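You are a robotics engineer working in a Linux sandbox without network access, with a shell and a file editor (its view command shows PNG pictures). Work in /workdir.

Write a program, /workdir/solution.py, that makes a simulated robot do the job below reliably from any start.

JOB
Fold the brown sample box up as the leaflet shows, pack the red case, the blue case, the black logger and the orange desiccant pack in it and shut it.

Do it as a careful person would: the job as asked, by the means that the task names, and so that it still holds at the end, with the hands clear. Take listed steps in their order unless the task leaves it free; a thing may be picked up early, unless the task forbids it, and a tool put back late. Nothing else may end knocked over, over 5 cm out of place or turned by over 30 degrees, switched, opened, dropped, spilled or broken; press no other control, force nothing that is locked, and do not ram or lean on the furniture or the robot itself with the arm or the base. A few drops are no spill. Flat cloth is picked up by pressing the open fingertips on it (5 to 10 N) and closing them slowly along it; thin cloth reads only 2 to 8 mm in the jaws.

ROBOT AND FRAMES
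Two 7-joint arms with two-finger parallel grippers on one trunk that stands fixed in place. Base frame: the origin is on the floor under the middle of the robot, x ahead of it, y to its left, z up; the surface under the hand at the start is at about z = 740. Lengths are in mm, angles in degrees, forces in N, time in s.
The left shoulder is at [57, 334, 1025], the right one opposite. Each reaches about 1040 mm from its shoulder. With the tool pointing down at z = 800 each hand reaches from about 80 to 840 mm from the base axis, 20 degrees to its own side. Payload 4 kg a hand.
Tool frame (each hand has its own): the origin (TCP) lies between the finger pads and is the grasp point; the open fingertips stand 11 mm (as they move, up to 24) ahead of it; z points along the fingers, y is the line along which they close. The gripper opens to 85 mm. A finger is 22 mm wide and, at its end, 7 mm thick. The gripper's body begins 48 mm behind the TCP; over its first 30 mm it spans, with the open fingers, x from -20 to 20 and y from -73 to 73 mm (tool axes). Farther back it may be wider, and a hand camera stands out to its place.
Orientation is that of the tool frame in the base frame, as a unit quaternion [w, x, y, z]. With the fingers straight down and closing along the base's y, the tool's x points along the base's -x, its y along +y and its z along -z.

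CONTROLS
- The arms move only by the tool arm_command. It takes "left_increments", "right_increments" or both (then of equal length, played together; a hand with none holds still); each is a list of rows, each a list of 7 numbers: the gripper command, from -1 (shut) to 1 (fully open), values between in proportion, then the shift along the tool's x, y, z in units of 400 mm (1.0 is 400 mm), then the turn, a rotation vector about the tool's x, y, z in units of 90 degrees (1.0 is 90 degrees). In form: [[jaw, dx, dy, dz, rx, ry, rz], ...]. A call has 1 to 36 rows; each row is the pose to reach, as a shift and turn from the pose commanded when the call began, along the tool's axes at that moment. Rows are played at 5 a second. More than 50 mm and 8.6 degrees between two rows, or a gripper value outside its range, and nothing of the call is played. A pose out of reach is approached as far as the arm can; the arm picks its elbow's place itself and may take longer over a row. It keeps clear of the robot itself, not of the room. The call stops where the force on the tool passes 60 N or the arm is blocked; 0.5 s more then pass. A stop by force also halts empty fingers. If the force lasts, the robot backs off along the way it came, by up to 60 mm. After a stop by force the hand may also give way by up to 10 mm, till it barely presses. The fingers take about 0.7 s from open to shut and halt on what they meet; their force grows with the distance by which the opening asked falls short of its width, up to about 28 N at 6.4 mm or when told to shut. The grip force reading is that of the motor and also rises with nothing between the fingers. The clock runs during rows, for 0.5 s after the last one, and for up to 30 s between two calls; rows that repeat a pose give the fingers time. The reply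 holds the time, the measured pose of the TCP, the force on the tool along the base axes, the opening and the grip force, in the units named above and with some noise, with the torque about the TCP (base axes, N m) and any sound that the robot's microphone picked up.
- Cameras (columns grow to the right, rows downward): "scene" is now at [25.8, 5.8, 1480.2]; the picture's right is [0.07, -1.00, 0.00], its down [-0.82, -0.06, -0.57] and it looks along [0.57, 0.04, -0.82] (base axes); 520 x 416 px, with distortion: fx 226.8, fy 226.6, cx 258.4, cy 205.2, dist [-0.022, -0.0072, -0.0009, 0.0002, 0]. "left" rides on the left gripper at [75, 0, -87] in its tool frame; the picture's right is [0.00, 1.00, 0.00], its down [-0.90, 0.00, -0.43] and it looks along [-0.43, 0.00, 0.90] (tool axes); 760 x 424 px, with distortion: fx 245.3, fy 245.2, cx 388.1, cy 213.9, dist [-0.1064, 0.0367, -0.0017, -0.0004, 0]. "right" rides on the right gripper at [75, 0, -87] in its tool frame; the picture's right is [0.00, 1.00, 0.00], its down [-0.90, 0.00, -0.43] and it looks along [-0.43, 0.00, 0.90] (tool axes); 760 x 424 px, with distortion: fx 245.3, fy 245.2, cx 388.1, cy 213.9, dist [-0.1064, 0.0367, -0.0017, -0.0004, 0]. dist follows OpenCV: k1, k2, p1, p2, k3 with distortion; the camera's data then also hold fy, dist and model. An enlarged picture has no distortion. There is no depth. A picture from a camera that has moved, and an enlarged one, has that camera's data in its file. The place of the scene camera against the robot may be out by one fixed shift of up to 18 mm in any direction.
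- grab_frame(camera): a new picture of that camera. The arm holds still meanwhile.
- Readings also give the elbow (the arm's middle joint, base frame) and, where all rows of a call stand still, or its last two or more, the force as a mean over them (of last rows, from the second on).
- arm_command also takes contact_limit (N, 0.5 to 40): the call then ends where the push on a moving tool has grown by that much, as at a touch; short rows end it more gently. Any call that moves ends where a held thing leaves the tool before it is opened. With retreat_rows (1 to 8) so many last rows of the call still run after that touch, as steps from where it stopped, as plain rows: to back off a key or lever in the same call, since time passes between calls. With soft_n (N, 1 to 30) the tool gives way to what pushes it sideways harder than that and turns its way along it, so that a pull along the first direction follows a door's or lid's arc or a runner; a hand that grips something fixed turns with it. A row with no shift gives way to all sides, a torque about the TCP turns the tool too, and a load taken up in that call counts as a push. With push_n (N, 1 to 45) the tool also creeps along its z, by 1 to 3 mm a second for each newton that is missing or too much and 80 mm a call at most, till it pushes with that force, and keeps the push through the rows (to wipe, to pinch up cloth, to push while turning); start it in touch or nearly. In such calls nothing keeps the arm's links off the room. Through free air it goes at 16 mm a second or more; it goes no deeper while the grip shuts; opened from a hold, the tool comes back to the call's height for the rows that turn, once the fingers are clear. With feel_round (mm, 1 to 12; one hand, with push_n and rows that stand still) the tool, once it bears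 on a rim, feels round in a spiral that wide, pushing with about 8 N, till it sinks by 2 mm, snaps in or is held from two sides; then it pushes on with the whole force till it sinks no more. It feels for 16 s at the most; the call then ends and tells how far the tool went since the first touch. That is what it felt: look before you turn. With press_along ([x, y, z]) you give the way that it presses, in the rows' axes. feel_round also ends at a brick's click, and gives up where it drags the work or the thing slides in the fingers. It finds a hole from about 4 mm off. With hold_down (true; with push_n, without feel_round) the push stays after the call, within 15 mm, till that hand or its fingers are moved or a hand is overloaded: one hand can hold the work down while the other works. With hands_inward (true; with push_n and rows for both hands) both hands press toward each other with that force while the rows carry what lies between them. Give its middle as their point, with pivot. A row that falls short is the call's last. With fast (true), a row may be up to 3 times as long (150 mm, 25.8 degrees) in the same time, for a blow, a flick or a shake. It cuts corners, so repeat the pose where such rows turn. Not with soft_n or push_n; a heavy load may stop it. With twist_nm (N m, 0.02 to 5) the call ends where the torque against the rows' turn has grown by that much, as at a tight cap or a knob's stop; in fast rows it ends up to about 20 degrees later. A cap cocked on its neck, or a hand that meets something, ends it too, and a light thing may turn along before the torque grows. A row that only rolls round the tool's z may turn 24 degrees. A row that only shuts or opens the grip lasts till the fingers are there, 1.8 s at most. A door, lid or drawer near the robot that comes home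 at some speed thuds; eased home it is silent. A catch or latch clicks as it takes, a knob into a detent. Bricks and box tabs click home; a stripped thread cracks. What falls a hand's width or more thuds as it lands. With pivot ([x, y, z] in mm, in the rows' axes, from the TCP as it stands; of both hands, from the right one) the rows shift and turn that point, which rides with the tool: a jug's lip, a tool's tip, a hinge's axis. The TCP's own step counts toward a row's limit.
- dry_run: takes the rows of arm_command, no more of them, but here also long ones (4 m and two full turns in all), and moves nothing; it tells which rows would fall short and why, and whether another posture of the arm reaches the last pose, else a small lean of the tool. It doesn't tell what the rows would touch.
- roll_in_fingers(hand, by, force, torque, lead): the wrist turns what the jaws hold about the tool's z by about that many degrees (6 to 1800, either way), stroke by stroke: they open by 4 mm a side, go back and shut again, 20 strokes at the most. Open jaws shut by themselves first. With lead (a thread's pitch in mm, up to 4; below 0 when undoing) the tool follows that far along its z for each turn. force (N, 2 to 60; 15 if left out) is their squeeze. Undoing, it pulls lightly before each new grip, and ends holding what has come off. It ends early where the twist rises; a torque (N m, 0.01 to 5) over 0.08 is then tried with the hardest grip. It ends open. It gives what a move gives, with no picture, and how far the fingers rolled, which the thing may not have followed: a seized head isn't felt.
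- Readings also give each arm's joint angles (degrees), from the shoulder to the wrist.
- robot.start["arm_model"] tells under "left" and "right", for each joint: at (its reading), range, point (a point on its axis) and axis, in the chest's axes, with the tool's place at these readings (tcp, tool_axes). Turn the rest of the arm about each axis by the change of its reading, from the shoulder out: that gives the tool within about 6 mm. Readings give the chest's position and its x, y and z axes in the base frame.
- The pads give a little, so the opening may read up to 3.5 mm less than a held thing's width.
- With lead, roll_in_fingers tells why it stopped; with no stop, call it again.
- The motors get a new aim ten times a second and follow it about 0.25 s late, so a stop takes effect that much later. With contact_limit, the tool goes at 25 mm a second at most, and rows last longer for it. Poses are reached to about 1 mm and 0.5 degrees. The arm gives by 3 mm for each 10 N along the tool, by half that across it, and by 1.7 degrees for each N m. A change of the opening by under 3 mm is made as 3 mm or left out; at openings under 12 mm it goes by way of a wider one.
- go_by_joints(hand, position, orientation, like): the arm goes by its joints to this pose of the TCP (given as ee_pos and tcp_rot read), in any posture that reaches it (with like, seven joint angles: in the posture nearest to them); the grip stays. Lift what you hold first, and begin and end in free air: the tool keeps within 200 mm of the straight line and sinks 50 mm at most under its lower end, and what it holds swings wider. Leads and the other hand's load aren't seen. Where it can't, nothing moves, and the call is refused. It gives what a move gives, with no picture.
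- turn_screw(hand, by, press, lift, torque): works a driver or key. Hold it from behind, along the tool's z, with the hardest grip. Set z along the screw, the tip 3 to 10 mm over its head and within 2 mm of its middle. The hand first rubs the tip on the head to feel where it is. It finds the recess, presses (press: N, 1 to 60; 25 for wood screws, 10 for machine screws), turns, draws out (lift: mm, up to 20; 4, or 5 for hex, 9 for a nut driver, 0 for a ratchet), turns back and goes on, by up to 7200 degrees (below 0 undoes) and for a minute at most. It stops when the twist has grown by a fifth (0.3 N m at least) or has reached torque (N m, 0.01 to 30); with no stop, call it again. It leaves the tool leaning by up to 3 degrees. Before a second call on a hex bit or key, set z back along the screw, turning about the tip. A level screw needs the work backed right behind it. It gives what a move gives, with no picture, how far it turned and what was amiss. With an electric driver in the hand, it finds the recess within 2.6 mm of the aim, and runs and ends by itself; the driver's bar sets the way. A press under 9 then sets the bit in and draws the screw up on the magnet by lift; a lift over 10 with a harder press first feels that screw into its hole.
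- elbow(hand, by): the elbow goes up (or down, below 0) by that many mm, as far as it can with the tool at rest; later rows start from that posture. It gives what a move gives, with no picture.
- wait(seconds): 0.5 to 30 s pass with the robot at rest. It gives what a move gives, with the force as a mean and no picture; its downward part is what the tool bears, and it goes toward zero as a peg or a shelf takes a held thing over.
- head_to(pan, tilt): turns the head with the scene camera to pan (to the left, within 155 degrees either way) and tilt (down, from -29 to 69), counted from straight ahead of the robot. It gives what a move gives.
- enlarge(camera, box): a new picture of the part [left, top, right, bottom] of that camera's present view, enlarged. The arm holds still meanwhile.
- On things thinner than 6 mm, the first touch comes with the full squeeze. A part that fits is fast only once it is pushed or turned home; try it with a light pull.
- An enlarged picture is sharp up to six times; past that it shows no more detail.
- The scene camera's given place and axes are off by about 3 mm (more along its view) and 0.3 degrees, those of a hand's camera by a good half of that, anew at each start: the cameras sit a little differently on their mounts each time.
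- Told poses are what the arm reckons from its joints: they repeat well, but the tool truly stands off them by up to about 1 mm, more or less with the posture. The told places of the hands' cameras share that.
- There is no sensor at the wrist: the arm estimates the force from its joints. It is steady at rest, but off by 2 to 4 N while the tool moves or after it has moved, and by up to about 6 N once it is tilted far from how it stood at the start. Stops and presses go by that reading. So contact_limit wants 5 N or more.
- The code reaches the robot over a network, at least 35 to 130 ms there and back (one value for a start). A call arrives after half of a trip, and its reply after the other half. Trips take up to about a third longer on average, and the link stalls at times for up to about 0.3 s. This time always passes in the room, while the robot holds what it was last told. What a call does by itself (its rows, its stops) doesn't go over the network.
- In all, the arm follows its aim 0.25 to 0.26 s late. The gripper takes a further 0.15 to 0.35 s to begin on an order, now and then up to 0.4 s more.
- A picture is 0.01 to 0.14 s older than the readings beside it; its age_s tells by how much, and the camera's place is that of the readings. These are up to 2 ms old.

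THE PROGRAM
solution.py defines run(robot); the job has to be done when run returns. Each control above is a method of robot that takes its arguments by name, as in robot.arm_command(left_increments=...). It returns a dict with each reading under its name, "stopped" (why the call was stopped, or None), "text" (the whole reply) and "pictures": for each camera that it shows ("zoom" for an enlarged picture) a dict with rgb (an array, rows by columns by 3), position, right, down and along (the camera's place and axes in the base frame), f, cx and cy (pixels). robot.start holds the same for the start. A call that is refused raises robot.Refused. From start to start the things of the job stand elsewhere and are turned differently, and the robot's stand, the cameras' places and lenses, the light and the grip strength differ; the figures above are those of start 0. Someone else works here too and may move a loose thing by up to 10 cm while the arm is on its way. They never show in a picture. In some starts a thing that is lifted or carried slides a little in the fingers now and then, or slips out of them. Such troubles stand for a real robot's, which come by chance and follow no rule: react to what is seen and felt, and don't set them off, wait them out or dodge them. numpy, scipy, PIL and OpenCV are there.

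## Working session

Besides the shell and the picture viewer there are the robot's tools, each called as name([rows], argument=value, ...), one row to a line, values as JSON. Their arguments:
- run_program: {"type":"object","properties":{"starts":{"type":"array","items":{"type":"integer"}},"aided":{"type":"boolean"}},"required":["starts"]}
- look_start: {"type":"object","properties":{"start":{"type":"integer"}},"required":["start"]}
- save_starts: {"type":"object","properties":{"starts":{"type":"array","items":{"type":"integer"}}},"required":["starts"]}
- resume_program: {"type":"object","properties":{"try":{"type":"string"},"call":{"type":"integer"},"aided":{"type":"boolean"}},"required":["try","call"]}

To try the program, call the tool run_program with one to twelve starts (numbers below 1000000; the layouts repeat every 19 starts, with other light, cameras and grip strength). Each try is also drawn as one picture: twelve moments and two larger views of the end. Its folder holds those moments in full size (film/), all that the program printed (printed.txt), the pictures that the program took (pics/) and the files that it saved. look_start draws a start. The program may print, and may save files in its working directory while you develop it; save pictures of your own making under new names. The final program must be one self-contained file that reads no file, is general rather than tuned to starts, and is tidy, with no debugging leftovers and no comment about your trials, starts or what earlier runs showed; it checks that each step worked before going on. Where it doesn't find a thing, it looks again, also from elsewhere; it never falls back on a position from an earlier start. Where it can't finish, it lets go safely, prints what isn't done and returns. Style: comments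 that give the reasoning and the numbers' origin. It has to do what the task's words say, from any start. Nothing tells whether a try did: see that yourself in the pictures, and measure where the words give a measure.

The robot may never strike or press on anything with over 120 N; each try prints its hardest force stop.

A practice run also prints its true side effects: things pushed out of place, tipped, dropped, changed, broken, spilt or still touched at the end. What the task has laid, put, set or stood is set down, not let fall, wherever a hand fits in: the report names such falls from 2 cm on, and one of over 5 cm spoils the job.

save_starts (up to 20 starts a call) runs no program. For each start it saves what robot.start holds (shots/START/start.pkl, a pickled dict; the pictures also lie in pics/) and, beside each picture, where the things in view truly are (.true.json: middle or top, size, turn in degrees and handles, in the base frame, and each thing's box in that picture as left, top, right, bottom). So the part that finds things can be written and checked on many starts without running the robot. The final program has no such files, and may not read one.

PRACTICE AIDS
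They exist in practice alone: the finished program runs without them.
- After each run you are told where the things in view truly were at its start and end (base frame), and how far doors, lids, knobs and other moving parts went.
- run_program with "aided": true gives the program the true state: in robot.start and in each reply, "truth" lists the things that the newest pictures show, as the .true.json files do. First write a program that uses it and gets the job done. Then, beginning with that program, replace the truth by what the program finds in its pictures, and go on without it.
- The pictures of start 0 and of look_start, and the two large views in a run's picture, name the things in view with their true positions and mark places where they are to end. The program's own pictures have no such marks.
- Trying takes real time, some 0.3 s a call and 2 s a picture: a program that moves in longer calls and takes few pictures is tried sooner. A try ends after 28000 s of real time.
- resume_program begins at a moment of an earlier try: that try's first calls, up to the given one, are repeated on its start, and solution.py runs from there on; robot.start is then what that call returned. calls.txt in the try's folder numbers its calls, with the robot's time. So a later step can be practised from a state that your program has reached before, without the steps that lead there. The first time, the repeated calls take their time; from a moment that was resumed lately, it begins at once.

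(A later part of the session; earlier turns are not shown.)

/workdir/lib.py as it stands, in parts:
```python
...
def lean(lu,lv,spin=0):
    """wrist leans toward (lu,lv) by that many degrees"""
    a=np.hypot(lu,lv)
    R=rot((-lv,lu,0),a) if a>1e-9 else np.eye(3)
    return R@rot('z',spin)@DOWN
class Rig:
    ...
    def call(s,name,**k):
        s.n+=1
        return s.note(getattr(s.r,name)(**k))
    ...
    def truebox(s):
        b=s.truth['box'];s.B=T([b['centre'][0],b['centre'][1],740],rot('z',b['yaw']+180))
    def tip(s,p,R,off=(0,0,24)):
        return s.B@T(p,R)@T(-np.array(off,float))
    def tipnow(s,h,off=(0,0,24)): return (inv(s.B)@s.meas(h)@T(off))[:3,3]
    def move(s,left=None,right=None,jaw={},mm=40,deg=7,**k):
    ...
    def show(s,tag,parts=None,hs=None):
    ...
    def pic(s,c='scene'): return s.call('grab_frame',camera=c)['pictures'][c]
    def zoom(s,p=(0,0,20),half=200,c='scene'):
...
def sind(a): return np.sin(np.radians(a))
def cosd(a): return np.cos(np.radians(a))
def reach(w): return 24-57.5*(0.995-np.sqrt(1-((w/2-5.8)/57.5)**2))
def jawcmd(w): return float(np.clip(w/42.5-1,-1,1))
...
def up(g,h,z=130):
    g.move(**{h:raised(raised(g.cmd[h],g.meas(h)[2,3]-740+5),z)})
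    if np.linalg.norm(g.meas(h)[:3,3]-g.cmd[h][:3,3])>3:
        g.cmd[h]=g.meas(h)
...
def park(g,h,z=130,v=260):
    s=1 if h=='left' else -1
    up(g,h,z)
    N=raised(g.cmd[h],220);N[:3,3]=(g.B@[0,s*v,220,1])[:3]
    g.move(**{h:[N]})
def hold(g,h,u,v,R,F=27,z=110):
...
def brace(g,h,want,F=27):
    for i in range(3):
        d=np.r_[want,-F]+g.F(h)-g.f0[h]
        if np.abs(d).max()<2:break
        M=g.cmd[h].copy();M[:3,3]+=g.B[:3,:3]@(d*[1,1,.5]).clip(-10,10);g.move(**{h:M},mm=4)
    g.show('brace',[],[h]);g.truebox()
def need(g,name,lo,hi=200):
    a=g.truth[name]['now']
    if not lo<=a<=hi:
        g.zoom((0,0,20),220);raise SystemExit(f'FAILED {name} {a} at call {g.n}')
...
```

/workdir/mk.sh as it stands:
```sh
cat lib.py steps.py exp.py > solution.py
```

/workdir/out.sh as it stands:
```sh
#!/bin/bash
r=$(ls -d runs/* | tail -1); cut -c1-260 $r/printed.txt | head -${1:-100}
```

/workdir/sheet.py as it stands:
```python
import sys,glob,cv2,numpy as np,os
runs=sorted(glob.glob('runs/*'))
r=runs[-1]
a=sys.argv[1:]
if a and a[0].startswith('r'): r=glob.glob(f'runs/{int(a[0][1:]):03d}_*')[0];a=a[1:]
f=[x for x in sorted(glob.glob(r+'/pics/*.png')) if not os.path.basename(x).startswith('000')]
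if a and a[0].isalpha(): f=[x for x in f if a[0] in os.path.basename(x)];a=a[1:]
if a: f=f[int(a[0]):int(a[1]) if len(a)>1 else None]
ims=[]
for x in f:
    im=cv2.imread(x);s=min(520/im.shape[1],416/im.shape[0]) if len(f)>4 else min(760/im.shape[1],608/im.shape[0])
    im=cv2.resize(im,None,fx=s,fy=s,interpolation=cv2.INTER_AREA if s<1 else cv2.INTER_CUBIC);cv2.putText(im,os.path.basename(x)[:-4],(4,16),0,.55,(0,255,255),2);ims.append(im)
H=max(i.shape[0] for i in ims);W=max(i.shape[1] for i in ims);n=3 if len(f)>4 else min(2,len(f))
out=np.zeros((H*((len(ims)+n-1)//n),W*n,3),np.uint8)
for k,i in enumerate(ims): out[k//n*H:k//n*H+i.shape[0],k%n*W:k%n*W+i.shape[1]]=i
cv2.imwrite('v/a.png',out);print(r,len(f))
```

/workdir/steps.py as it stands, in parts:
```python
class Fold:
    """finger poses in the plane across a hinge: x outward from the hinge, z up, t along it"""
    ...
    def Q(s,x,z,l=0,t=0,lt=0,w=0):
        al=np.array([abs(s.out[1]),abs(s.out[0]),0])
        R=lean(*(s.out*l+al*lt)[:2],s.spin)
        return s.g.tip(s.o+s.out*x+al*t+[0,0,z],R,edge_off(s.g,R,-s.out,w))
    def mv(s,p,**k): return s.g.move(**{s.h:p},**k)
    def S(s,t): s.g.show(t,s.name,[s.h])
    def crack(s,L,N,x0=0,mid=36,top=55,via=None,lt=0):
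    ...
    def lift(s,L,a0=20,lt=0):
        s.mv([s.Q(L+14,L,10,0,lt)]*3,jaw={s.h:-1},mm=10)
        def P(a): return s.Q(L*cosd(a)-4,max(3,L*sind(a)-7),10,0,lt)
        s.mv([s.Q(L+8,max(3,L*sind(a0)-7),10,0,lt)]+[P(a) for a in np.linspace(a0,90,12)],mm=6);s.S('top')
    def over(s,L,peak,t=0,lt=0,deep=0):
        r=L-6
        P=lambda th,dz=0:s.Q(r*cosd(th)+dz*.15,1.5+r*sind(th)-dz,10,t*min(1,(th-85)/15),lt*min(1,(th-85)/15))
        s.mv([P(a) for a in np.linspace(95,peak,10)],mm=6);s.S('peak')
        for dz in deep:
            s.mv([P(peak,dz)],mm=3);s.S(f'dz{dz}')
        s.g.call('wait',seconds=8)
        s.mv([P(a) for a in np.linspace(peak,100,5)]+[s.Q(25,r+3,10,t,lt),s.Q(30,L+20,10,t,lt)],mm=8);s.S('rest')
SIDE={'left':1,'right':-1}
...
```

run_program(starts=[18], aided=true)

```text
start 18: the program ran to its end; ended at 308 s after 117 calls; force stops 0; side effects: box is still touched; box inner is still touched; picture: runs/028_start18/film.png
truly, at the start (base frame, mm): brown sample box middle [479.0, -130.0, 741.0], turned 176.0 degrees; red case middle [416.0, 157.0, 755.0], turned -92.0 degrees; brown sample box inside top [479.0, -132.0, 743.0], turned 176.0 degrees; blue case middle [487.0, 151.0, 755.0], turned -99.0 degrees; black logger middle [559.0, 144.0, 754.0], turned -93.0 degrees; orange desiccant pack middle [631.0, 138.0, 755.0], turned -97.0 degrees; brown sample box back wall middle [471.0, -236.0, 741.0], turned to -0.0 degrees (shut 90.0, open 0.0); brown sample box left back ear middle [586.0, -244.0, 741.0], turned to 0.0 degrees (shut 90.0, open 0.0); goods board middle [523.0, 148.0, 743.0], turned -95.0 degrees; brown sample box left side middle [594.0, -139.0, 741.0], turned to 0.0 degrees (shut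 90.0, open 0.0); brown sample box lid middle [463.0, -336.0, 741.0], turned to 0.0 degrees (shut 90.0, open 0.0); brown sample box right back ear middle [356.0, -226.0, 741.0], turned to 0.0 degrees (shut 90.0, open 0.0); manifold y valve middle [582.0, 429.0, 785.0], turned 90.0 degrees; brown sample box left lid wing middle [568.0, -347.0, 741.0], turned to 0.0 degrees (shut 90.0, open 0.0); brown sample box right side middle [363.0, -122.0, 741.0], turned to 0.0 degrees (shut 90.0, open 0.0); brown sample box front wall middle [487.0, -25.0, 741.0], turned to -0.0 degrees (shut 90.0, open 0.0)
truly, at the end (base frame, mm): brown sample box middle [474.0, -128.0, 741.0], turned 174.0 degrees; red case middle [416.0, 157.0, 755.0], turned -92.0 degrees; brown sample box inside top [474.0, -129.0, 743.0], turned 174.0 degrees; blue case middle [487.0, 151.0, 755.0], turned -99.0 degrees; black logger middle [559.0, 144.0, 754.0], turned -93.0 degrees; orange desiccant pack middle [631.0, 138.0, 755.0], turned -97.0 degrees; brown sample box wall top middle [482.0, -47.0, 793.0], turned to 12.3 degrees (shut 90.0, open 0.0); brown sample box inner wall middle [480.0, -70.0, 789.0], turned to 96.8 degrees (shut 90.0, open 0.0); brown sample box front wall middle [482.0, -46.0, 766.0], turned to 89.2 degrees (shut 90.0, open 0.0); brown sample box back wall middle [464.0, -233.0, 741.0], turned to 0.2 degrees (shut 90.0, open 0.0); brown sample box left back ear middle [535.0, -214.0, 769.0], turned to 86.4 degrees (shut 90.0, open 0.0); brown sample box right back ear middle [400.0, -201.0, 768.0], turned to 84.8 degrees (shut 90.0, open 0.0); brown sample box left front ear middle [548.0, -56.0, 770.0], turned to 89.4 degrees (shut 90.0, open 0.0); brown sample box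 right front ear middle [418.0, -43.0, 768.0], turned to 89.5 degrees (shut 90.0, open 0.0); brown sample box left side middle [569.0, -137.0, 765.0], turned to 80.5 degrees (shut 90.0, open 0.0); brown sample box right side middle [381.0, -119.0, 766.0], turned to 85.0 degrees (shut 90.0, open 0.0)
truly, parts that move: brown sample box back wall turns from 90 (shut) to 0 (open) degrees: -0 at the start, -0 to 1.5 on the way, 0.2 at the end; brown sample box left back ear turns from 90 (shut) to 0 (open) degrees: 0 at the start, -21.1 to 146.3 on the way, 86.4 at the end; brown sample box left side turns from 90 (shut) to 0 (open) degrees: 0 at the start, 0 to 143.7 on the way, 80.5 at the end; brown sample box lid turns from 90 (shut) to 0 (open) degrees: 0 at the start, -0.3 to 0 on the way, -0.3 at the end; brown sample box right back ear turns from 90 (shut) to 0 (open) degrees: 0 at the start, -53 to 144.5 on the way, 84.8 at the end; brown sample box left lid wing turns from 90 (shut) to 0 (open) degrees: 0 at the start, 0 to 0 on the way, 0 at the end; brown sample box right side turns from 90 (shut) to 0 (open) degrees: 0 at the start, 0 to 153 on the way, 85 at the end; brown sample box front wall turns from 90 (shut) to 0 (open) degrees: -0 at the start, -0.2 to 90.7 on the way, 89.2 at the end
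3] e[0.6 0.5 0. ] F[-0.7  0.9  1.8] | lbe=-8 lfe=-8 ls=85
===== back_ears 62
65 peak: R[ 61.  -50.8   9.1] e[-0.   0.4  0.1] F[ 0.5 -0.8  0.7] | lbe=146 ls=81
67 rest: R[  62.1 -109.1   75.1] e[0.3 0.  0.1] F[-1.  -0.6  0.2] | lbe=87 ls=80
70 peak: R[-60.9 -50.3   8.9] e[ 0.1  0.8 -0.1] F[1.1 0.1 2. ] | rbe=144 rs=87
72 rest: R[ -61.8 -108.7   75. ] e[-0.2  0.5  0. ] F[ 0.7  0.7 -0.9] | rbe=85 rs=87
===== front_ears 72
77 hold: R[  0.9 -34.5   8.5] e[ 0.9  0.3 12.4] F[-3.4 -4.2 30.2] | 
80 peak: L[58.4 47.2  8.4] e[-0.5 -0.7 -0.6] F[-0.4 -1.4  0.7] | lfe=145 ls=80
82 rest: L[ 58.3 110.6  74.9] e[ 0.3  0.2 -0.1] F[-1.7 -0.   0.4] | lfe=86 ls=80
85 peak: L[-57.9  47.1   9.4] e[ 1.  -0.7  0.5] F[0.5 1.5 1.5] | rfe=145 rs=85
87 rest: L[-57.7 110.3  74.6] e[ 0.2 -0.3 -0.4] F[-0.2 -3.5 -0.4] | rfe=86 rs=85
===== front 88
89 brace: R[  0.6 -34.7   8.4] e[ 4.   0.7 11.1] F[ 1.2 -2.5 26.4] | 
96 push i=12 d=9.5 e=47.6 z=1.3: L[  1.1 169.9   3.8] e[1.1 9.  0.3] F[-2.2 11.1  6.7] | fw=-0 iw=0 ls=80 rfe=86 rs=85 wt=-0
97 psi40 r=49.5 a=31: L[  1.4 162.1  27.9] e[ 1.4 11.  -0.6] F[-2.2 13.7  5. ] | fw=-0 iw=15 lfe=86 ls=80 rfe=86 rs=85 wt=15
98 psi62 r=49.2 a=55: L[  1.8 147.9  42.7] e[1.7 9.  4.5] F[-3.3 12.3 13.9] | fw=-0 iw=46 lfe=86 ls=80 rfe=86 rs=85 wt=10
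100 rest: L[  0.7 186.5  55. ] e[ 0.6 -0.1  0.1] F[ 1.1 -2.  -0.8] | fw=-0 iw=25 ls=80 rfe=86 rs=85 wt=0
103 shut 3.2: L[  0.5 145.3  20.6] e[ 0.5 -2.1 -0. ] F[ 0.4 -4.   2.8] | fw=3 iw=47 lfe=86 ls=80 rfe=86 rs=85 wt=9
104 phi90: L[-0.  84.1 77.2] e[-0.   2.4 -1.3] F[-0.7  2.7 -5.7] | fw=89 iw=4 lfe=89 ls=80 rfe=90 rs=85 wt=-3
108 off: L[  0.5 171.5 119.5] e[ 0.5 -0.1 -0.6] F[ 1.5 -1.2  0.3] | fw=50 iw=9 lfe=86 ls=80 rfe=86 rs=85 wt=0
===== roll 108
110 up: L[  0.6 110.6  79.7] e[ 0.6 -0.1 -0.7] F[ 0.9 -0.5  1.3] | fw=85 iw=16 lfe=89 ls=80 rfe=89 rs=85 wt=3
111 th110: L[ 0.3 97.7 82.2] e[ 0.3 -0.2 -0.1] F[-0.1  0.1  1.7] | fw=90 iw=20 lfe=90 ls=80 rfe=90 rs=85 wt=5
112 th130: L[ 0.7 86.5 76.8] e[ 0.7 -0.2 -0.1] F[1.9 0.9 2.3] | fw=91 iw=31 lfe=91 ls=80 rfe=92 rs=85 wt=10
113 th150: L[ 0.7 77.  70.6] e[ 0.7 -1.3  2.7] F[-0.3 -0.5  7.3] | fw=91 iw=41 lfe=92 ls=80 rfe=92 rs=85 wt=14
114 th170: L[ 0.9 72.7 58.8] e[ 0.9 -1.2  2.1] F[ 0.3 -1.3  6.6] | fw=91 iw=65 lfe=92 ls=80 rfe=92 rs=85 wt=14
115 th185: L[ 0.5 72.5 49.4] e[ 0.4 -1.1  2.1] F[ 0.2 -2.2  4.1] | fw=91 iw=84 lfe=92 ls=80 rfe=92 rs=85 wt=14
116 th200: L[ 0.6 71.  42.8] e[ 0.5 -4.6  5.1] F[-1.4 -4.6  9.2] | fw=89 iw=96 lfe=89 ls=80 rfe=90 rs=85 wt=12
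117
```

```bash
cd /workdir && ./out.sh 26; python sheet.py zoom && python -c "
import cv2
im=cv2.imread('v/a.png');cv2.imwrite('v/a.png',cv2.resize(im,None,fx=.7,fy=.7,interpolation=cv2.INTER_AREA))"
```

```text
===== sides 2
9 hold: R[ 0.2 -9.9  5.7] e[ 0.2  0.1 11.5] F[-5.3 -3.6 26.8] | 
12 brace: R[ 0.  -9.9  5.7] e[10.   2.5 13.5] F[ 7.3  4.2 24.4] | 
20 push i=15 d=12.0 e=45.8 z=1.0: L[-126.5   -5.7    3.5] e[-11.3  -0.7   0. ] F[-15.7  -1.4   5.6] | rbe=0 rfe=-0 rs=0
21 psi36 r=46.8 a=23: L[-121.2   -5.9   20.6] e[-13.2  -1.   -3.2] F[-15.9  -0.8   0.9] | rbe=0 rfe=-0 rs=22
22 psi55 r=47.0 a=43: L[-112.5   -6.1   34.3] e[-13.   -1.2   2.3] F[-20.7   1.3  10. ] | rbe=0 rfe=-0 rs=41
24 rest: L[-143.3   -5.    46.9] e[ 0.  -0.   0.2] F[ 0.7 -2.3  0.1] | rbe=0 rfe=-0 rs=20
26 top: L[-96.6  -4.9  39.7] e[-2.1  0.  -0.6] F[-3.4 -1.6  0.7] | rbe=0 rfe=-0 rs=97
27 peak: L[-65.6  44.1  28.5] e[-2.4 -0.8  4.5] F[-5.5 -0.9  9.5] | rbe=-8 rfe=-8 rs=140
28 dz5: L[-63.8  44.2  26.3] e[ 0.1 -0.7  7.3] F[-3.5 -0.8 14.7] | rbe=-19 rfe=-19 rs=144
29 dz10: L[-62.3  44.1  24.2] e[ 2.2 -0.8 10.1] F[-1.3 -0.3 17.8] | rbe=-28 rfe=-28 rs=147
31 rest: L[-127.8   45.4   67. ] e[ 0.6  0.5 -0.3] F[ 0.2 -1.5  0.4] | rbe=-27 rfe=-27 rs=90
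37 hold: L[1.  9.2 6.3] e[ 0.9 -0.6 17.4] F[-8.6  5.3 29.8] | 
40 brace: L[ 0.8 10.3  6.5] e[ 5.  -7.3 18.5] F[-1.4 -4.  25.4] | 
49 push i=17 d=9.8 e=41.7 z=2.6: R[122.5   4.1   5.1] e[ 8.5 -1.   1.6] F[13.4 -0.4  1.5] | lbe=0 lfe=-0 ls=2
50 psi36 r=48.0 a=33: R[114.1   3.7  28.7] e[ 8.6 -1.4  3.7] F[12.8  0.2  3.1] | lbe=0 lfe=-0 ls=32
51 psi55 r=48.1 a=50: R[105.1   3.7  39.1] e[ 8.5 -1.3  5.2] F[13.  -2.4  5.4] | lbe=0 lfe=-0 ls=49
53 rest: R[143.6   5.2  50.9] e[ 0.3  0.2 -0.4] F[-0.8  0.5  1.1] | lbe=0 lfe=-0 ls=25
55 top: R[96.8  5.  40.5] e[ 2.2 -0.   0.3] F[ 3.4  0.9 -1.1] | lbe=0 lfe=-0 ls=96
56 peak: R[ 66.8 -44.1  29. ] e[3.4 0.8 5. ] F[ 4.8 -1.   5.7] | lbe=-3 lfe=-3 ls=136
57 dz5: R[ 67.3 -44.   25.9] e[3.2 0.9 6.9] F[ 2.2 -0.   9.7] | lbe=-9 lfe=-9 ls=139
58 dz10: R[ 69.  -43.8  22.5] e[4.1 1.1 8.5] F[ 0.7 -0.3 12.1] | lbe=-14 lfe=-15 ls=142
60 rest: R[129.1 -44.4  67.3] e[0.6 0.5 0. ] F[-0.7  0.9  1.8] | lbe=-8 lfe=-8 ls=85
===== back_ears 62
65 peak: R[ 61.  -50.8   9.1] e[-0.   0.4  0.1] F[ 0.5 -0.8  0.7] | lbe=146 ls=81
67 rest: R[  62.1 -109.1   75.1] e[0.3 0.  0.1] F[-1.  -0.6  0.2] | lbe=87 ls=80
runs/028_start18 3
```

View /workdir/v/a.png

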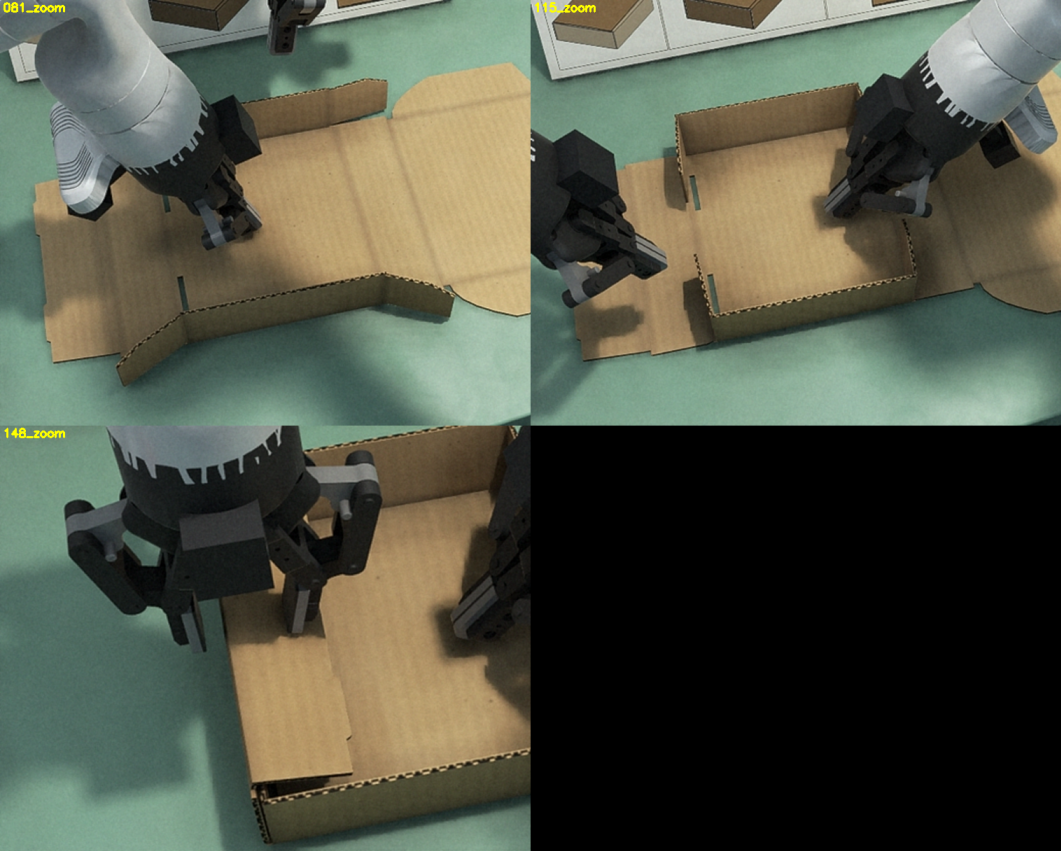

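```bash
cd /workdir && cat > exp.py <<'E'
def run(robot):
    g=Rig(robot);g.pic();g.truebox()
    g.jaw['left']=jawcmd(46)
    f=Fold(g,'left',(0,81.5),(0,1),180,['fw','wt','iw','rs','ls','rfe','lfe'])
    try:
        for w,z in ((38,38),(33,31),(28,25),(22,20),(15,17)):
            f.mv([g.tip((0,83.5-w/2,z),lean(0,0,180),(0,0,reach(w)))],jaw={'left':jawcmd(w)},mm=3);f.S(f'w{w} z{z} {g.st["left_opening"]}')
        g.zoom((0,70,30),130)
        f.mv([g.tip((0,78,17),lean(0,0,180))]*5,jaw={'left':-1},mm=3);f.S(f'shut {g.st["left_opening"]}')
        f.mv([g.tip((0,78,12),lean(0,0,180))]*3,jaw={'left':-1},mm=3);f.S(f'down {g.st["left_opening"]}')
        f.mv([g.tip((0,78,15),lean(0,0,180))]*3,jaw={'left':jawcmd(30)},mm=3);f.S('open')
        up(g,'left');f.S('up')
        g.zoom((0,70,30),130)
    except SystemExit as e: print(e)
E
sh mk.sh
```

```text
(no output)
```

resume_program(try="028_start18", call=117, aided=true)

```text
start 18: the program ran to its end; ended at 322 s after 13 calls; force stops 0; side effects: box is still touched; picture: runs/029_start18/film.png
truly, at the start (base frame, mm): brown sample box middle [479.0, -130.0, 741.0], turned 176.0 degrees; red case middle [416.0, 157.0, 755.0], turned -92.0 degrees; brown sample box inside top [479.0, -132.0, 743.0], turned 176.0 degrees; blue case middle [487.0, 151.0, 755.0], turned -99.0 degrees; black logger middle [559.0, 144.0, 754.0], turned -93.0 degrees; orange desiccant pack middle [631.0, 138.0, 755.0], turned -97.0 degrees; brown sample box back wall middle [471.0, -236.0, 741.0], turned to -0.0 degrees (shut 90.0, open 0.0); brown sample box left back ear middle [586.0, -244.0, 741.0], turned to 0.0 degrees (shut 90.0, open 0.0); goods board middle [523.0, 148.0, 743.0],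 turned -95.0 degrees; brown sample box left side middle [594.0, -139.0, 741.0], turned to 0.0 degrees (shut 90.0, open 0.0); brown sample box lid middle [463.0, -336.0, 741.0], turned to 0.0 degrees (shut 90.0, open 0.0); brown sample box right back ear middle [356.0, -226.0, 741.0], turned to 0.0 degrees (shut 90.0, open 0.0); manifold y valve middle [582.0, 429.0, 785.0], turned 90.0 degrees; brown sample box left lid wing middle [568.0, -347.0, 741.0], turned to 0.0 degrees (shut 90.0, open 0.0); brown sample box right side middle [363.0, -122.0, 741.0], turned to 0.0 degrees (shut 90.0, open 0.0); brown sample box front wall middle [487.0, -25.0, 741.0], turned to -0.0 degrees (shut 90.0, open 0.0)
truly, at the end (base frame, mm): brown sample box middle [474.0, -127.0, 741.0], turned 174.0 degrees; red case middle [416.0, 157.0, 755.0], turned -92.0 degrees; brown sample box inside top [474.0, -129.0, 743.0], turned 174.0 degrees; blue case middle [487.0, 151.0, 755.0], turned -99.0 degrees; black logger middle [559.0, 144.0, 754.0], turned -93.0 degrees; orange desiccant pack middle [631.0, 138.0, 755.0], turned -97.0 degrees; brown sample box back wall middle [463.0, -232.0, 742.0], turned to 0.3 degrees (shut 90.0, open 0.0); brown sample box inner wall middle [483.0, -37.0, 797.0], turned to 70.8 degrees (shut 90.0, open 0.0); brown sample box left back ear middle [532.0, -213.0, 767.0], turned to 86.4 degrees (shut 90.0, open 0.0); brown sample box right back ear middle [401.0, -201.0, 766.0], turned to 84.8 degrees (shut 90.0, open 0.0); brown sample box wall top middle [485.0, -16.0, 783.0], turned to 29.0 degrees (shut 90.0, open 0.0); brown sample box left side middle [567.0, -137.0, 766.0], turned to 85.5 degrees (shut 90.0, open 0.0); brown sample box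 front wall middle [484.0, -31.0, 761.0], turned to 52.2 degrees (shut 90.0, open 0.0); brown sample box right side middle [382.0, -118.0, 766.0], turned to 87.8 degrees (shut 90.0, open 0.0); brown sample box left front ear middle [546.0, -54.0, 768.0], turned to 85.9 degrees (shut 90.0, open 0.0); brown sample box right front ear middle [419.0, -41.0, 767.0], turned to 85.9 degrees (shut 90.0, open 0.0)
truly, parts that move: brown sample box back wall turns from 90 (shut) to 0 (open) degrees: -0 at the start, -0 to 1.5 on the way, 0.3 at the end; brown sample box left back ear turns from 90 (shut) to 0 (open) degrees: 0 at the start, -21.1 to 146.3 on the way, 86.4 at the end; brown sample box left side turns from 90 (shut) to 0 (open) degrees: 0 at the start, 0 to 143.7 on the way, 85.5 at the end; brown sample box lid turns from 90 (shut) to 0 (open) degrees: 0 at the start, -0.3 to 0 on the way, -0.3 at the end; brown sample box right back ear turns from 90 (shut) to 0 (open) degrees: 0 at the start, -53 to 144.5 on the way, 84.8 at the end; brown sample box left lid wing turns from 90 (shut) to 0 (open) degrees: 0 at the start, 0 to 0 on the way, 0 at the end; brown sample box right side turns from 90 (shut) to 0 (open) degrees: 0 at the start, 0 to 153 on the way, 87.8 at the end; brown sample box front wall turns from 90 (shut) to 0 (open) degrees: -0 at the start, -0.2 to 90.7 on the way, 52.2 at the end
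2 w38 z38 40.1: L[ 0.6 66.  39.2] e[0.5 1.4 2.4] F[-0.6 -2.3 12. ] | fw=90 iw=104 lfe=90 ls=81 rfe=90 rs=85 wt=12
3 w33 z31 34.0: L[ 1.2 67.7 34.5] e[1.2 0.8 4.2] F[-0.9 -3.6 15.2] | fw=91 iw=112 lfe=91 ls=83 rfe=91 rs=85 wt=16
4 w28 z25 25.6: L[ 1.5 71.  30.1] e[1.5 1.5 5.4] F[-0.7 -0.7 14.7] | fw=91 iw=114 lfe=91 ls=85 rfe=91 rs=85 wt=26
5 w22 z20 22.0: L[ 1.8 73.4 23.6] e[1.7 0.8 3.5] F[ 0.3 -2.9 11.7] | fw=90 iw=118 lfe=90 ls=86 rfe=90 rs=86 wt=36
6 w15 z17 16.0: L[ 0.9 76.  16.6] e[ 0.7 -0.  -0.7] F[ 1.7 -4.3  7.7] | fw=90 iw=122 lfe=90 ls=87 rfe=90 rs=87 wt=45
9 shut 9.1: L[ 0.8 79.3 14.3] e[ 0.6  1.1 -2.7] F[ 1.5 -5.6  2.9] | fw=91 iw=122 lfe=90 ls=88 rfe=90 rs=88 wt=57
10 down 9.1: L[ 0.8 79.3 14.2] e[0.6 1.1 2.2] F[-1.1 -3.6 10.8] | fw=91 iw=121 lfe=90 ls=88 rfe=90 rs=88 wt=59
11 open: L[-0.5 81.6  9.8] e[-0.4  3.4 -5.2] F[-0.2 -5.   0.8] | fw=90 iw=117 lfe=90 ls=88 rfe=90 rs=88 wt=50
12 up: L[ -0.2  82.2 100.1] e[0. 0. 0.] F[ 1.1 -2.2 -1.8] | fw=52 iw=71 lfe=86 ls=86 rfe=86 rs=88 wt=29
```

```bash
cd /workdir && cat > exp.py <<'E'
def run(robot):
    g=Rig(robot);g.pic();g.truebox()
    f=Fold(g,'left',(0,81.5),(0,1),180,['fw','wt','iw','rs','ls'])
    g.jaw['left']=-1
    try:
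        f.mv([g.tip((0,78.5,14),lean(0,0,180))]*3,jaw={'left':jawcmd(11)},mm=3);f.S(f'w {g.st["left_opening"]}')
        R=lean(-22,-28,-270)
        g.move(right=[g.tip((0,-35,30),lean(0,-36,-270)),g.tip((0,-35,80),lean(0,-36,-270)),g.tip((-65,0,80),R),g.tip((-65,78,75),R)]);g.truebox();g.show('over',f.name)
        for z in (58,53,48,43,38,33):
            g.move(right=g.tip((-65,78,z),R),mm=3);g.show(f'z{z}',f.name)
        g.zoom((0,70,30),130)
        g.move(right=g.tip((-65,78,75),R),mm=5);g.show(f'off',f.name)
        f.mv([g.tip((0,78,15),lean(0,0,180))]*3,jaw={'left':jawcmd(30)},mm=3);f.S('open')
        up(g,'left');f.S('up')
        g.zoom((0,70,30),130)
    except SystemExit as e: print(e)
E
sh mk.sh
```

```text
(no output)
```

resume_program(try="029_start18", call=126, aided=true)

```text
start 18: the program ran to its end; ended at 339 s after 16 calls; force stops 0; side effects: none; picture: runs/030_start18/film.png
truly, at the start (base frame, mm): brown sample box middle [479.0, -130.0, 741.0], turned 176.0 degrees; red case middle [416.0, 157.0, 755.0], turned -92.0 degrees; brown sample box inside top [479.0, -132.0, 743.0], turned 176.0 degrees; blue case middle [487.0, 151.0, 755.0], turned -99.0 degrees; black logger middle [559.0, 144.0, 754.0], turned -93.0 degrees; orange desiccant pack middle [631.0, 138.0, 755.0], turned -97.0 degrees; brown sample box back wall middle [471.0, -236.0, 741.0], turned to -0.0 degrees (shut 90.0, open 0.0); brown sample box left back ear middle [586.0, -244.0, 741.0], turned to 0.0 degrees (shut 90.0, open 0.0); goods board middle [523.0, 148.0, 743.0], turned -95.0 degrees; brown sample box left side middle [594.0, -139.0, 741.0], turned to 0.0 degrees (shut 90.0, open 0.0); brown sample box lid middle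 [463.0, -336.0, 741.0], turned to 0.0 degrees (shut 90.0, open 0.0); brown sample box right back ear middle [356.0, -226.0, 741.0], turned to 0.0 degrees (shut 90.0, open 0.0); manifold y valve middle [582.0, 429.0, 785.0], turned 90.0 degrees; brown sample box left lid wing middle [568.0, -347.0, 741.0], turned to 0.0 degrees (shut 90.0, open 0.0); brown sample box right side middle [363.0, -122.0, 741.0], turned to 0.0 degrees (shut 90.0, open 0.0); brown sample box front wall middle [487.0, -25.0, 741.0], turned to -0.0 degrees (shut 90.0, open 0.0)
truly, at the end (base frame, mm): brown sample box middle [472.0, -124.0, 741.0], turned 172.0 degrees; red case middle [416.0, 157.0, 755.0], turned -92.0 degrees; brown sample box inside top [472.0, -126.0, 743.0], turned 172.0 degrees; blue case middle [487.0, 151.0, 755.0], turned -99.0 degrees; black logger middle [559.0, 144.0, 754.0], turned -93.0 degrees; orange desiccant pack middle [631.0, 138.0, 755.0], turned -97.0 degrees; brown sample box right front ear middle [422.0, -37.0, 766.0], turned to 89.6 degrees (shut 90.0, open 0.0); brown sample box wall top middle [484.0, -46.0, 789.0], turned to 91.6 degrees (shut 90.0, open 0.0); brown sample box right side middle [382.0, -111.0, 766.0], turned to 89.5 degrees (shut 90.0, open 0.0); brown sample box inner wall middle [483.0, -50.0, 766.0], turned to 87.6 degrees (shut 90.0, open 0.0); brown sample box front wall middle [484.0, -43.0, 766.0], turned to 89.4 degrees (shut 90.0, open 0.0); brown sample box left front ear middle [545.0, -55.0, 766.0], turned to 89.6 degrees (shut 90.0, open 0.0); brown sample box left side middle [563.0, -137.0, 766.0], turned to 89.5 degrees (shut 90.0, open 0.0); brown sample box right back ear middle [397.0, -194.0, 766.0],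 turned to 84.8 degrees (shut 90.0, open 0.0); brown sample box left back ear middle [525.0, -212.0, 766.0], turned to 86.4 degrees (shut 90.0, open 0.0); brown sample box back wall middle [457.0, -229.0, 742.0], turned to 0.0 degrees (shut 90.0, open 0.0)
truly, parts that move: brown sample box back wall turns from 90 (shut) to 0 (open) degrees: -0 at the start, -1.4 to 0.2 on the way, 0 at the end; brown sample box left back ear turns from 90 (shut) to 0 (open) degrees: 0 at the start, 0 to 86.4 on the way, 86.4 at the end; brown sample box left side turns from 90 (shut) to 0 (open) degrees: 0 at the start, 0 to 89.5 on the way, 89.5 at the end; brown sample box lid turns from 90 (shut) to 0 (open) degrees: 0 at the start, 0 to 0 on the way, 0 at the end; brown sample box right back ear turns from 90 (shut) to 0 (open) degrees: 0 at the start, 0 to 84.8 on the way, 84.8 at the end; brown sample box left lid wing turns from 90 (shut) to 0 (open) degrees: 0 at the start, 0 to 0 on the way, 0 at the end; brown sample box right side turns from 90 (shut) to 0 (open) degrees: 0 at the start, 0 to 89.5 on the way, 89.5 at the end; brown sample box front wall turns from 90 (shut) to 0 (open) degrees: -0 at the start, -0 to 90.6 on the way, 89.4 at the end
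2 w 10.8: L[-1.  78.7 12.5] e[-0.7  0.3 -1.5] F[ 2.4 -4.3  1.7] | fw=91 iw=122 ls=88 rs=88 wt=55
3 over: L[-0.4 78.8 12.1] e[-0.3  3.2 -1.9] F[ 1.4 -1.5  3.1] R[-67.6  74.7  62.6] e[ -2.6  -0.1 -12.1] F[-0.2 -0.6  0.6] | fw=90 iw=120 ls=88 rs=88 wt=59 box[474.0, -125.0, 741.0]174.0 t0
4 z58: L[-0.3 79.1 11.9] e[-0.3  3.6 -2.1] F[ 1.8 -0.1  2.5] R[-67.7  77.3  53.5] e[-2.6 -0.6 -4.4] F[-3.5 -4.5 19.9] | fw=90 iw=119 ls=88 rs=88 wt=60 box[474.0, -125.0, 743.0]174.0 t1
   ! 5 ['heard: click, click', 'stopped in row 2 (left hand): the held thing left the tool; ']
6 z53: L[-0.1 78.7 11.4] e[-0.1  3.2 -2.6] F[1.5 0.8 0.5] R[-66.3  78.2  52.8] e[-1.2  0.1 -0.2] F[-1.7  1.2  4. ] | fw=90 iw=98 ls=89 rs=89 wt=82 box[472.0, -125.0, 742.0]172.0 t0
7 z48: L[-0.3 78.8 11.5] e[-0.4  3.3 -2.5] F[1.9 0.8 0.6] R[-65.3  78.6  51.8] e[-0.3  0.4  3.7] F[-1.8 -0.4 12. ] | fw=90 iw=98 ls=89 rs=89 wt=82 box[472.0, -125.0, 742.0]172.0 t0
8 z43: L[-0.5 78.9 11.5] e[-0.5  3.4 -2.5] F[2.1 1.3 0.6] R[-65.3  79.1  51.6] e[-0.4  0.8  8.4] F[-2.7 -2.4 20.6] | fw=90 iw=98 ls=89 rs=89 wt=82 box[472.0, -125.0, 742.0]172.0 t1
9 z38: L[-0.8 79.5 11.5] e[-0.8  4.  -2.5] F[1.8 1.9 0.8] R[-65.1  79.4  51.4] e[-0.3  1.1 13.2] F[-3.9 -3.9 30.6] | fw=90 iw=96 ls=89 rs=89 wt=83 box[472.0, -125.0, 743.0]172.0 t1
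10 z33: L[-0.9 79.9 11.5] e[-0.9  4.4 -2.5] F[1.8 2.8 0.6] R[-64.8  80.1  50.2] e[-0.2  1.8 16.8] F[-4.6 -4.9 39.2] | fw=90 iw=89 ls=89 rs=89 wt=92 box[472.0, -124.0, 744.0]172.0 t2
13 off: L[-0.8 78.5 11.7] e[-0.8  3.  -2.3] F[ 0.9 -1.7 -0.1] R[-65.4  79.2  72.9] e[-0.4  1.3 -2. ] F[ 0.5 -2.3  0.4] | fw=89 iw=88 ls=90 rs=90 wt=92 box[472.0, -125.0, 741.0]172.0 t0
14 open: L[-0.6 80.6 12.8] e[-0.2  2.6 -2.2] F[-0.2 -1.8  0.4] | fw=89 iw=88 ls=90 rs=90 wt=92
15 up: L[  0.3  81.7 103.4] e[0. 0. 0.] F[-1.6 -2.2  0. ] | fw=89 iw=88 ls=90 rs=90 wt=92
```

```bash
cd /workdir && python - <<'E'
s=open('steps.py').read()
s=s.replace("""    g.zoom((0,70,30),130)
""","""    for w,z in ((38,38),(33,31),(28,25),(22,20),(15,17),(11,15)):
        f.mv([g.tip((0,83.5-w/2,z),lean(0,0,180),(0,0,reach(w)))],jaw={'left':jawcmd(w)},mm=3);f.S(f'w{w} z{z} {g.st["left_opening"]}')
    R=lean(-22,-28,-270)
    g.move(right=[g.tip((0,-35,30),lean(0,-36,-270)),g.tip((0,-35,80),lean(0,-36,-270)),g.tip((-65,0,80),R),g.tip((-65,78,75),R)]);g.truebox();g.show('over',f.name)
    for z in (55,45,35):
        g.move(right=g.tip((-65,78,z),R),mm=3);g.show(f'z{z}',f.name)
    g.move(right=g.tip((-65,78,75),R),mm=5);g.show(f'off',f.name)
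    f.mv([g.tip((0,78,15),lean(0,0,180))]*3,jaw={'left':jawcmd(30)},mm=3);f.S('open')
    up(g,'left');need(g,'wall top',75)
def back(g):
    park(g,'right');g.truebox()
    hold(g,'left',0,-225,lean(0,20,270),z=130)
    brace(g,'left',(0,-5))
    f=Fold(g,'right',(0,-282.5),(0,-1),-180,['bw','lid','lf'])
    f.crack(39.5,14,via=-380);need(g,'lid flap',12)
    def G(phi,l,d=16,dx=0,r=201):
        return g.tip((0,-81.5-r*cosd(phi)-d*sind(l)-dx,1.5+r*sind(phi)+d*cosd(l)),lean(0,-l,-180))
    f.mv([G(0,30,60,30),G(0,30,21,28)],jaw={'right':jawcmd(32)},mm=10)
    f.mv([G(0,30,21)],mm=6)
    f.mv([G(0,30,19)]*2,jaw={'right':-1},mm=6);f.S(f'shut {g.st["right_opening"]}')
    hold(g,'left',0,10,lean(0,22,270),z=110)
    f.mv([G(a,30-a/3,19) for a in np.linspace(0,90,16)[1:]],mm=15);f.S(f'phi90');g.zoom((0,-60,80),250)
    g.call('wait',seconds=6)
    f.mv([G(a,30-a/3,19) for a in np.linspace(90,0,16)[1:]],mm=15);f.S(f'phi0')
    g.move(left=g.tip((0,10,90),lean(0,22,270)),mm=8);g.show('tray',f.name)
    B=g.B.copy()
    hold(g,'left',0,-210,lean(0,20,270),z=190);g.B=B;g.zoom((0,-120,40),250)
    f.mv([G(0,30,19)]*2,jaw={'right':jawcmd(26)},mm=6)
    f.mv([G(0,30,60,10)],mm=10);f.S('off')
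def flap(g):
    f=Fold(g,'right',(0,-282.5),(0,-1),-180,['bw','lid','lf'])
    f.lift(39.5,30);f.over(39.5,168,0,0,(3,))
def wing(g,su,lt):
    n=('l' if su>0 else 'r')+'lw'
    brace(g,'left',(su*5,0))
    f=Fold(g,'right',(su*87.5,-215),(su,0),-270,[n,'lid','lf'])
    f.crack(39,14,via=-350,lt=lt);f.lift(39,20,lt);f.over(39,150,-25,-20,(),lt)
def wings(g):
    wing(g,1,0);wing(g,-1,-30)
""")
s=s.replace("def over(s,L,peak,t=0,lt=0,deep=0):","def over(s,L,peak,t=0,lt=0,deep=(),lt0=0):").replace("lt*min(1,(th-85)/15))","lt0+((lt if not lt0 else lt0)-lt0)*min(1,(th-85)/15))").replace("[s.Q(25,r+3,10,t,lt),s.Q(30,L+20,10,t,lt)]","[s.Q(25,r+3,10,t,lt0 or lt),s.Q(30,L+20,10,t,lt0 or lt)]")
open('steps.py','w').write(s)
s=open('lib.py').read()
s=s.replace("""        b=s.truth['box'];s.B=""","""        b=s.truth['box']
        if b['tilt']>2:return
        s.B=""")
open('lib.py','w').write(s)
E
cat > exp.py <<'E'
def run(robot):
    g=Rig(robot);g.call('head_to',pan=-25,tilt=58);g.pic();g.truebox()
    try:
      for step in (back,flap,wings):
        print('=====',step.__name__,g.n);step(g)
      park(g,'right');g.zoom((0,-120,40),250)
    except SystemExit as e: print(e)
    print(g.n)
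E
sh mk.sh; tail -3 runs/030*/calls.txt
```

```text
140 337.7 s arm_command
141 338.9 s arm_command
142 338.9 s enlarge
```

resume_program(try="030_start18", call=141, aided=true)

```text
start 18: the program ran to its end; ended at 500 s after 71 calls; force stops 0; side effects: box lid is still touched; picture: runs/031_start18/film.png
truly, at the start (base frame, mm): brown sample box middle [479.0, -130.0, 741.0], turned 176.0 degrees; red case middle [416.0, 157.0, 755.0], turned -92.0 degrees; brown sample box inside top [479.0, -132.0, 743.0], turned 176.0 degrees; blue case middle [487.0, 151.0, 755.0], turned -99.0 degrees; black logger middle [559.0, 144.0, 754.0], turned -93.0 degrees; orange desiccant pack middle [631.0, 138.0, 755.0], turned -97.0 degrees; brown sample box back wall middle [471.0, -236.0, 741.0], turned to -0.0 degrees (shut 90.0, open 0.0); brown sample box left back ear middle [586.0, -244.0, 741.0], turned to 0.0 degrees (shut 90.0, open 0.0); goods board middle [523.0, 148.0, 743.0], turned -95.0 degrees; brown sample box left side middle [594.0, -139.0, 741.0], turned to 0.0 degrees (shut 90.0, open 0.0); brown sample box lid middle [463.0, -336.0, 741.0], turned to 0.0 degrees (shut 90.0, open 0.0); brown sample box right back ear middle [356.0, -226.0, 741.0], turned to 0.0 degrees (shut 90.0, open 0.0); manifold y valve middle [582.0, 429.0, 785.0], turned 90.0 degrees; brown sample box left lid wing middle [568.0, -347.0, 741.0], turned to 0.0 degrees (shut 90.0, open 0.0); brown sample box right side middle [363.0, -122.0, 741.0], turned to 0.0 degrees (shut 90.0, open 0.0); brown sample box front wall middle [487.0, -25.0, 741.0], turned to -0.0 degrees (shut 90.0, open 0.0)
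truly, at the end (base frame, mm): brown sample box middle [471.0, -126.0, 745.0], turned 172.0 degrees; red case middle [416.0, 157.0, 755.0], turned -92.0 degrees; brown sample box inside top [471.0, -128.0, 746.0], turned 172.0 degrees; blue case middle [487.0, 151.0, 755.0], turned -99.0 degrees; black logger middle [559.0, 144.0, 754.0], turned -93.0 degrees; orange desiccant pack middle [631.0, 138.0, 755.0], turned -97.0 degrees; brown sample box lid middle [441.0, -330.0, 741.0], turned to 0.1 degrees (shut 90.0, open 0.0); brown sample box lid flap middle [431.0, -401.0, 761.0], turned to 102.9 degrees (shut 90.0, open 0.0); brown sample box left lid wing middle [528.0, -346.0, 760.0], turned to 87.7 degrees (shut 90.0, open 0.0); brown sample box right lid wing middle [337.0, -318.0, 742.0], turned to 0.2 degrees (shut 90.0, open 0.0); brown sample box back wall middle [456.0, -231.0, 741.0], turned to 2.3 degrees (shut 90.0, open 0.0); brown sample box left back ear middle [523.0, -215.0, 766.0], turned to 86.4 degrees (shut 90.0, open 0.0); brown sample box right back ear middle [395.0, -198.0, 766.0], turned to 84.8 degrees (shut 90.0, open 0.0); brown sample box left side middle [562.0, -140.0, 769.0], turned to 89.3 degrees (shut 90.0, open 0.0); brown sample box right side middle [380.0, -114.0, 769.0], turned to 89.4 degrees (shut 90.0, open 0.0); brown sample box inner wall middle [481.0, -53.0, 772.0], turned to 87.9 degrees (shut 90.0, open 0.0)
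truly, parts that move: brown sample box back wall turns from 90 (shut) to 0 (open) degrees: -0 at the start, -1.4 to 79.6 on the way, 2.3 at the end; brown sample box left back ear turns from 90 (shut) to 0 (open) degrees: 0 at the start, 0 to 88.8 on the way, 86.4 at the end; brown sample box left side turns from 90 (shut) to 0 (open) degrees: 0 at the start, 0 to 89.5 on the way, 89.3 at the end; brown sample box lid turns from 90 (shut) to 0 (open) degrees: 0 at the start, -0.1 to 0.2 on the way, 0.1 at the end; brown sample box right back ear turns from 90 (shut) to 0 (open) degrees: 0 at the start, 0 to 84.9 on the way, 84.8 at the end; brown sample box left lid wing turns from 90 (shut) to 0 (open) degrees: 0 at the start, 0 to 148.1 on the way, 87.7 at the end; brown sample box right side turns from 90 (shut) to 0 (open) degrees: 0 at the start, 0 to 89.5 on the way, 89.4 at the end; brown sample box front wall turns from 90 (shut) to 0 (open) degrees: -0 at the start, -0 to 90.6 on the way, 89.4 at the end
4.7   32.7] e[ 2.2 -6.8  3.9] F[ -0.6 -14.4   9.6] | bw=-0 lid=0 lf=48
21 rest: R[   2.2 -325.5   44.5] e[ 2.2 -0.2 -0.4] F[2.4 1.3 0.1] | bw=-0 lid=0 lf=24
24 shut 3.2: R[   2.1 -293.4   19.2] e[ 2.  -1.5  1.3] F[ 1.8 -2.5  3.4] | bw=-0 lid=0 lf=59
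28 hold: L[0.8 8.8 6.8] e[ 0.7 -1.1 16.4] F[-7.4  4.1 26.8] | 
29 phi90: R[  2.3 -82.6 222. ] e[ 2.3 -1.   0.5] F[ 6.  -0.7  2.2] | bw=79 lf=-3
33 phi0: R[   1.7 -295.2   19.8] e[ 1.6 -3.2  1.9] F[-1.1 -5.   5. ] | lid=-0 lf=60
34 tray: L[ 0.9  9.  90.5] e[ 0.9 -1.   0.5] F[ 1.1 -1.4 -1.3] R[   1.9 -292.    19.4] e[ 1.8 -0.1  1.4] F[-0.8 -0.   6.7] | lid=0 lf=59 box[471.0, -125.0, 745.0]172.0 t2
38 hold: L[   2.3 -211.9    6.4] e[ 2.3 -1.8 22.6] F[-6.9  7.1 27.4] | 
41 off: R[   1.4 -322.6   53.5] e[ 1.4 -0.2 -0. ] F[-0.8  1.3  0.5] | bw=2 lid=0 lf=32
===== flap 41
43 top: R[   1.7 -286.3   30.4] e[ 1.8 -1.  -0.9] F[ 0.3 -4.1 -1.3] | bw=2 lid=0 lf=101
44 peak: R[   1.8 -256.3    8. ] e[1.8 0.3 0.7] F[0.9 0.3 3.6] | bw=2 lid=0 lf=169
45 dz3: R[   1.6 -255.9    6.2] e[1.5 1.1 1.9] F[-0.   1.7  6. ] | bw=2 lid=0 lf=172
47 rest: R[   1.9 -319.4   58.3] e[ 1.9 -0.  -0. ] F[-0.3 -0.1  0.4] | bw=2 lid=0 lf=103
===== wings 47
50 brace: L[   3.2 -213.4    6.4] e[  2.4 -10.9  25.3] F[-2.2 -4.9 25.6] | 
55 push i=9 d=7.1 e=37.0 z=1.2: R[ 113.8 -214.     3.7] e[6.7 0.9 0.9] F[13.4  0.4  0.9] | llw=1 lid=0 lf=103
56 psi36 r=37.7 a=31: R[ 106.9 -214.5   22.2] e[6.3 0.4 1.2] F[13.1  1.6 -0.5] | llw=28 lid=0 lf=103
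57 psi55 r=38.3 a=48: R[ 100.2 -214.2   31.2] e[6.9 0.7 2.9] F[12.   0.4  4.2] | llw=45 lid=0 lf=103
59 rest: R[ 131.3 -214.3   42.8] e[ 1.5  0.7 -0.6] F[ 1.8 -0.7 -0.7] | llw=23 lid=0 lf=103
61 top: R[  93.4 -214.7   30.6] e[ 2.9  0.2 -0.1] F[3.8 0.5 1. ] | llw=96 lid=0 lf=103
62 peak: R[  68.3 -239.6   19.2] e[2.5 0.2 2.4] F[2.1 1.8 5.6] | llw=146 lid=0 lf=103
64 rest: R[ 125.9 -239.2   57.6] e[ 1.6  0.7 -0.2] F[ 0.2  2.1 -2. ] | llw=88 lid=0 lf=103
67 brace: L[   1.7 -212.5    6.5] e[12.6 -7.5 27.4] F[ 8.8 -5.7 24.8] | 
   ! 69 ['right hand out of reach, approached as far as the arm can: row 12 (row 12: joint 4 at its end (1 is at the shoulder); short by 11.0 mm and 0.0 degrees)']
   ! 70 ['right hand out of reach, approached as far as the arm can: row 3 (row 3: joint 4 at its end (1 is at the shoulder); short by 7.0 mm and 0.0 degrees)']
   ! 71 ['right hand out of reach, approached as far as the arm can: row 8 (row 8: joint 4 at its end (1 is at the shoulder); short by 3.0 mm and 0.0 degrees)']
out of reach
71
```

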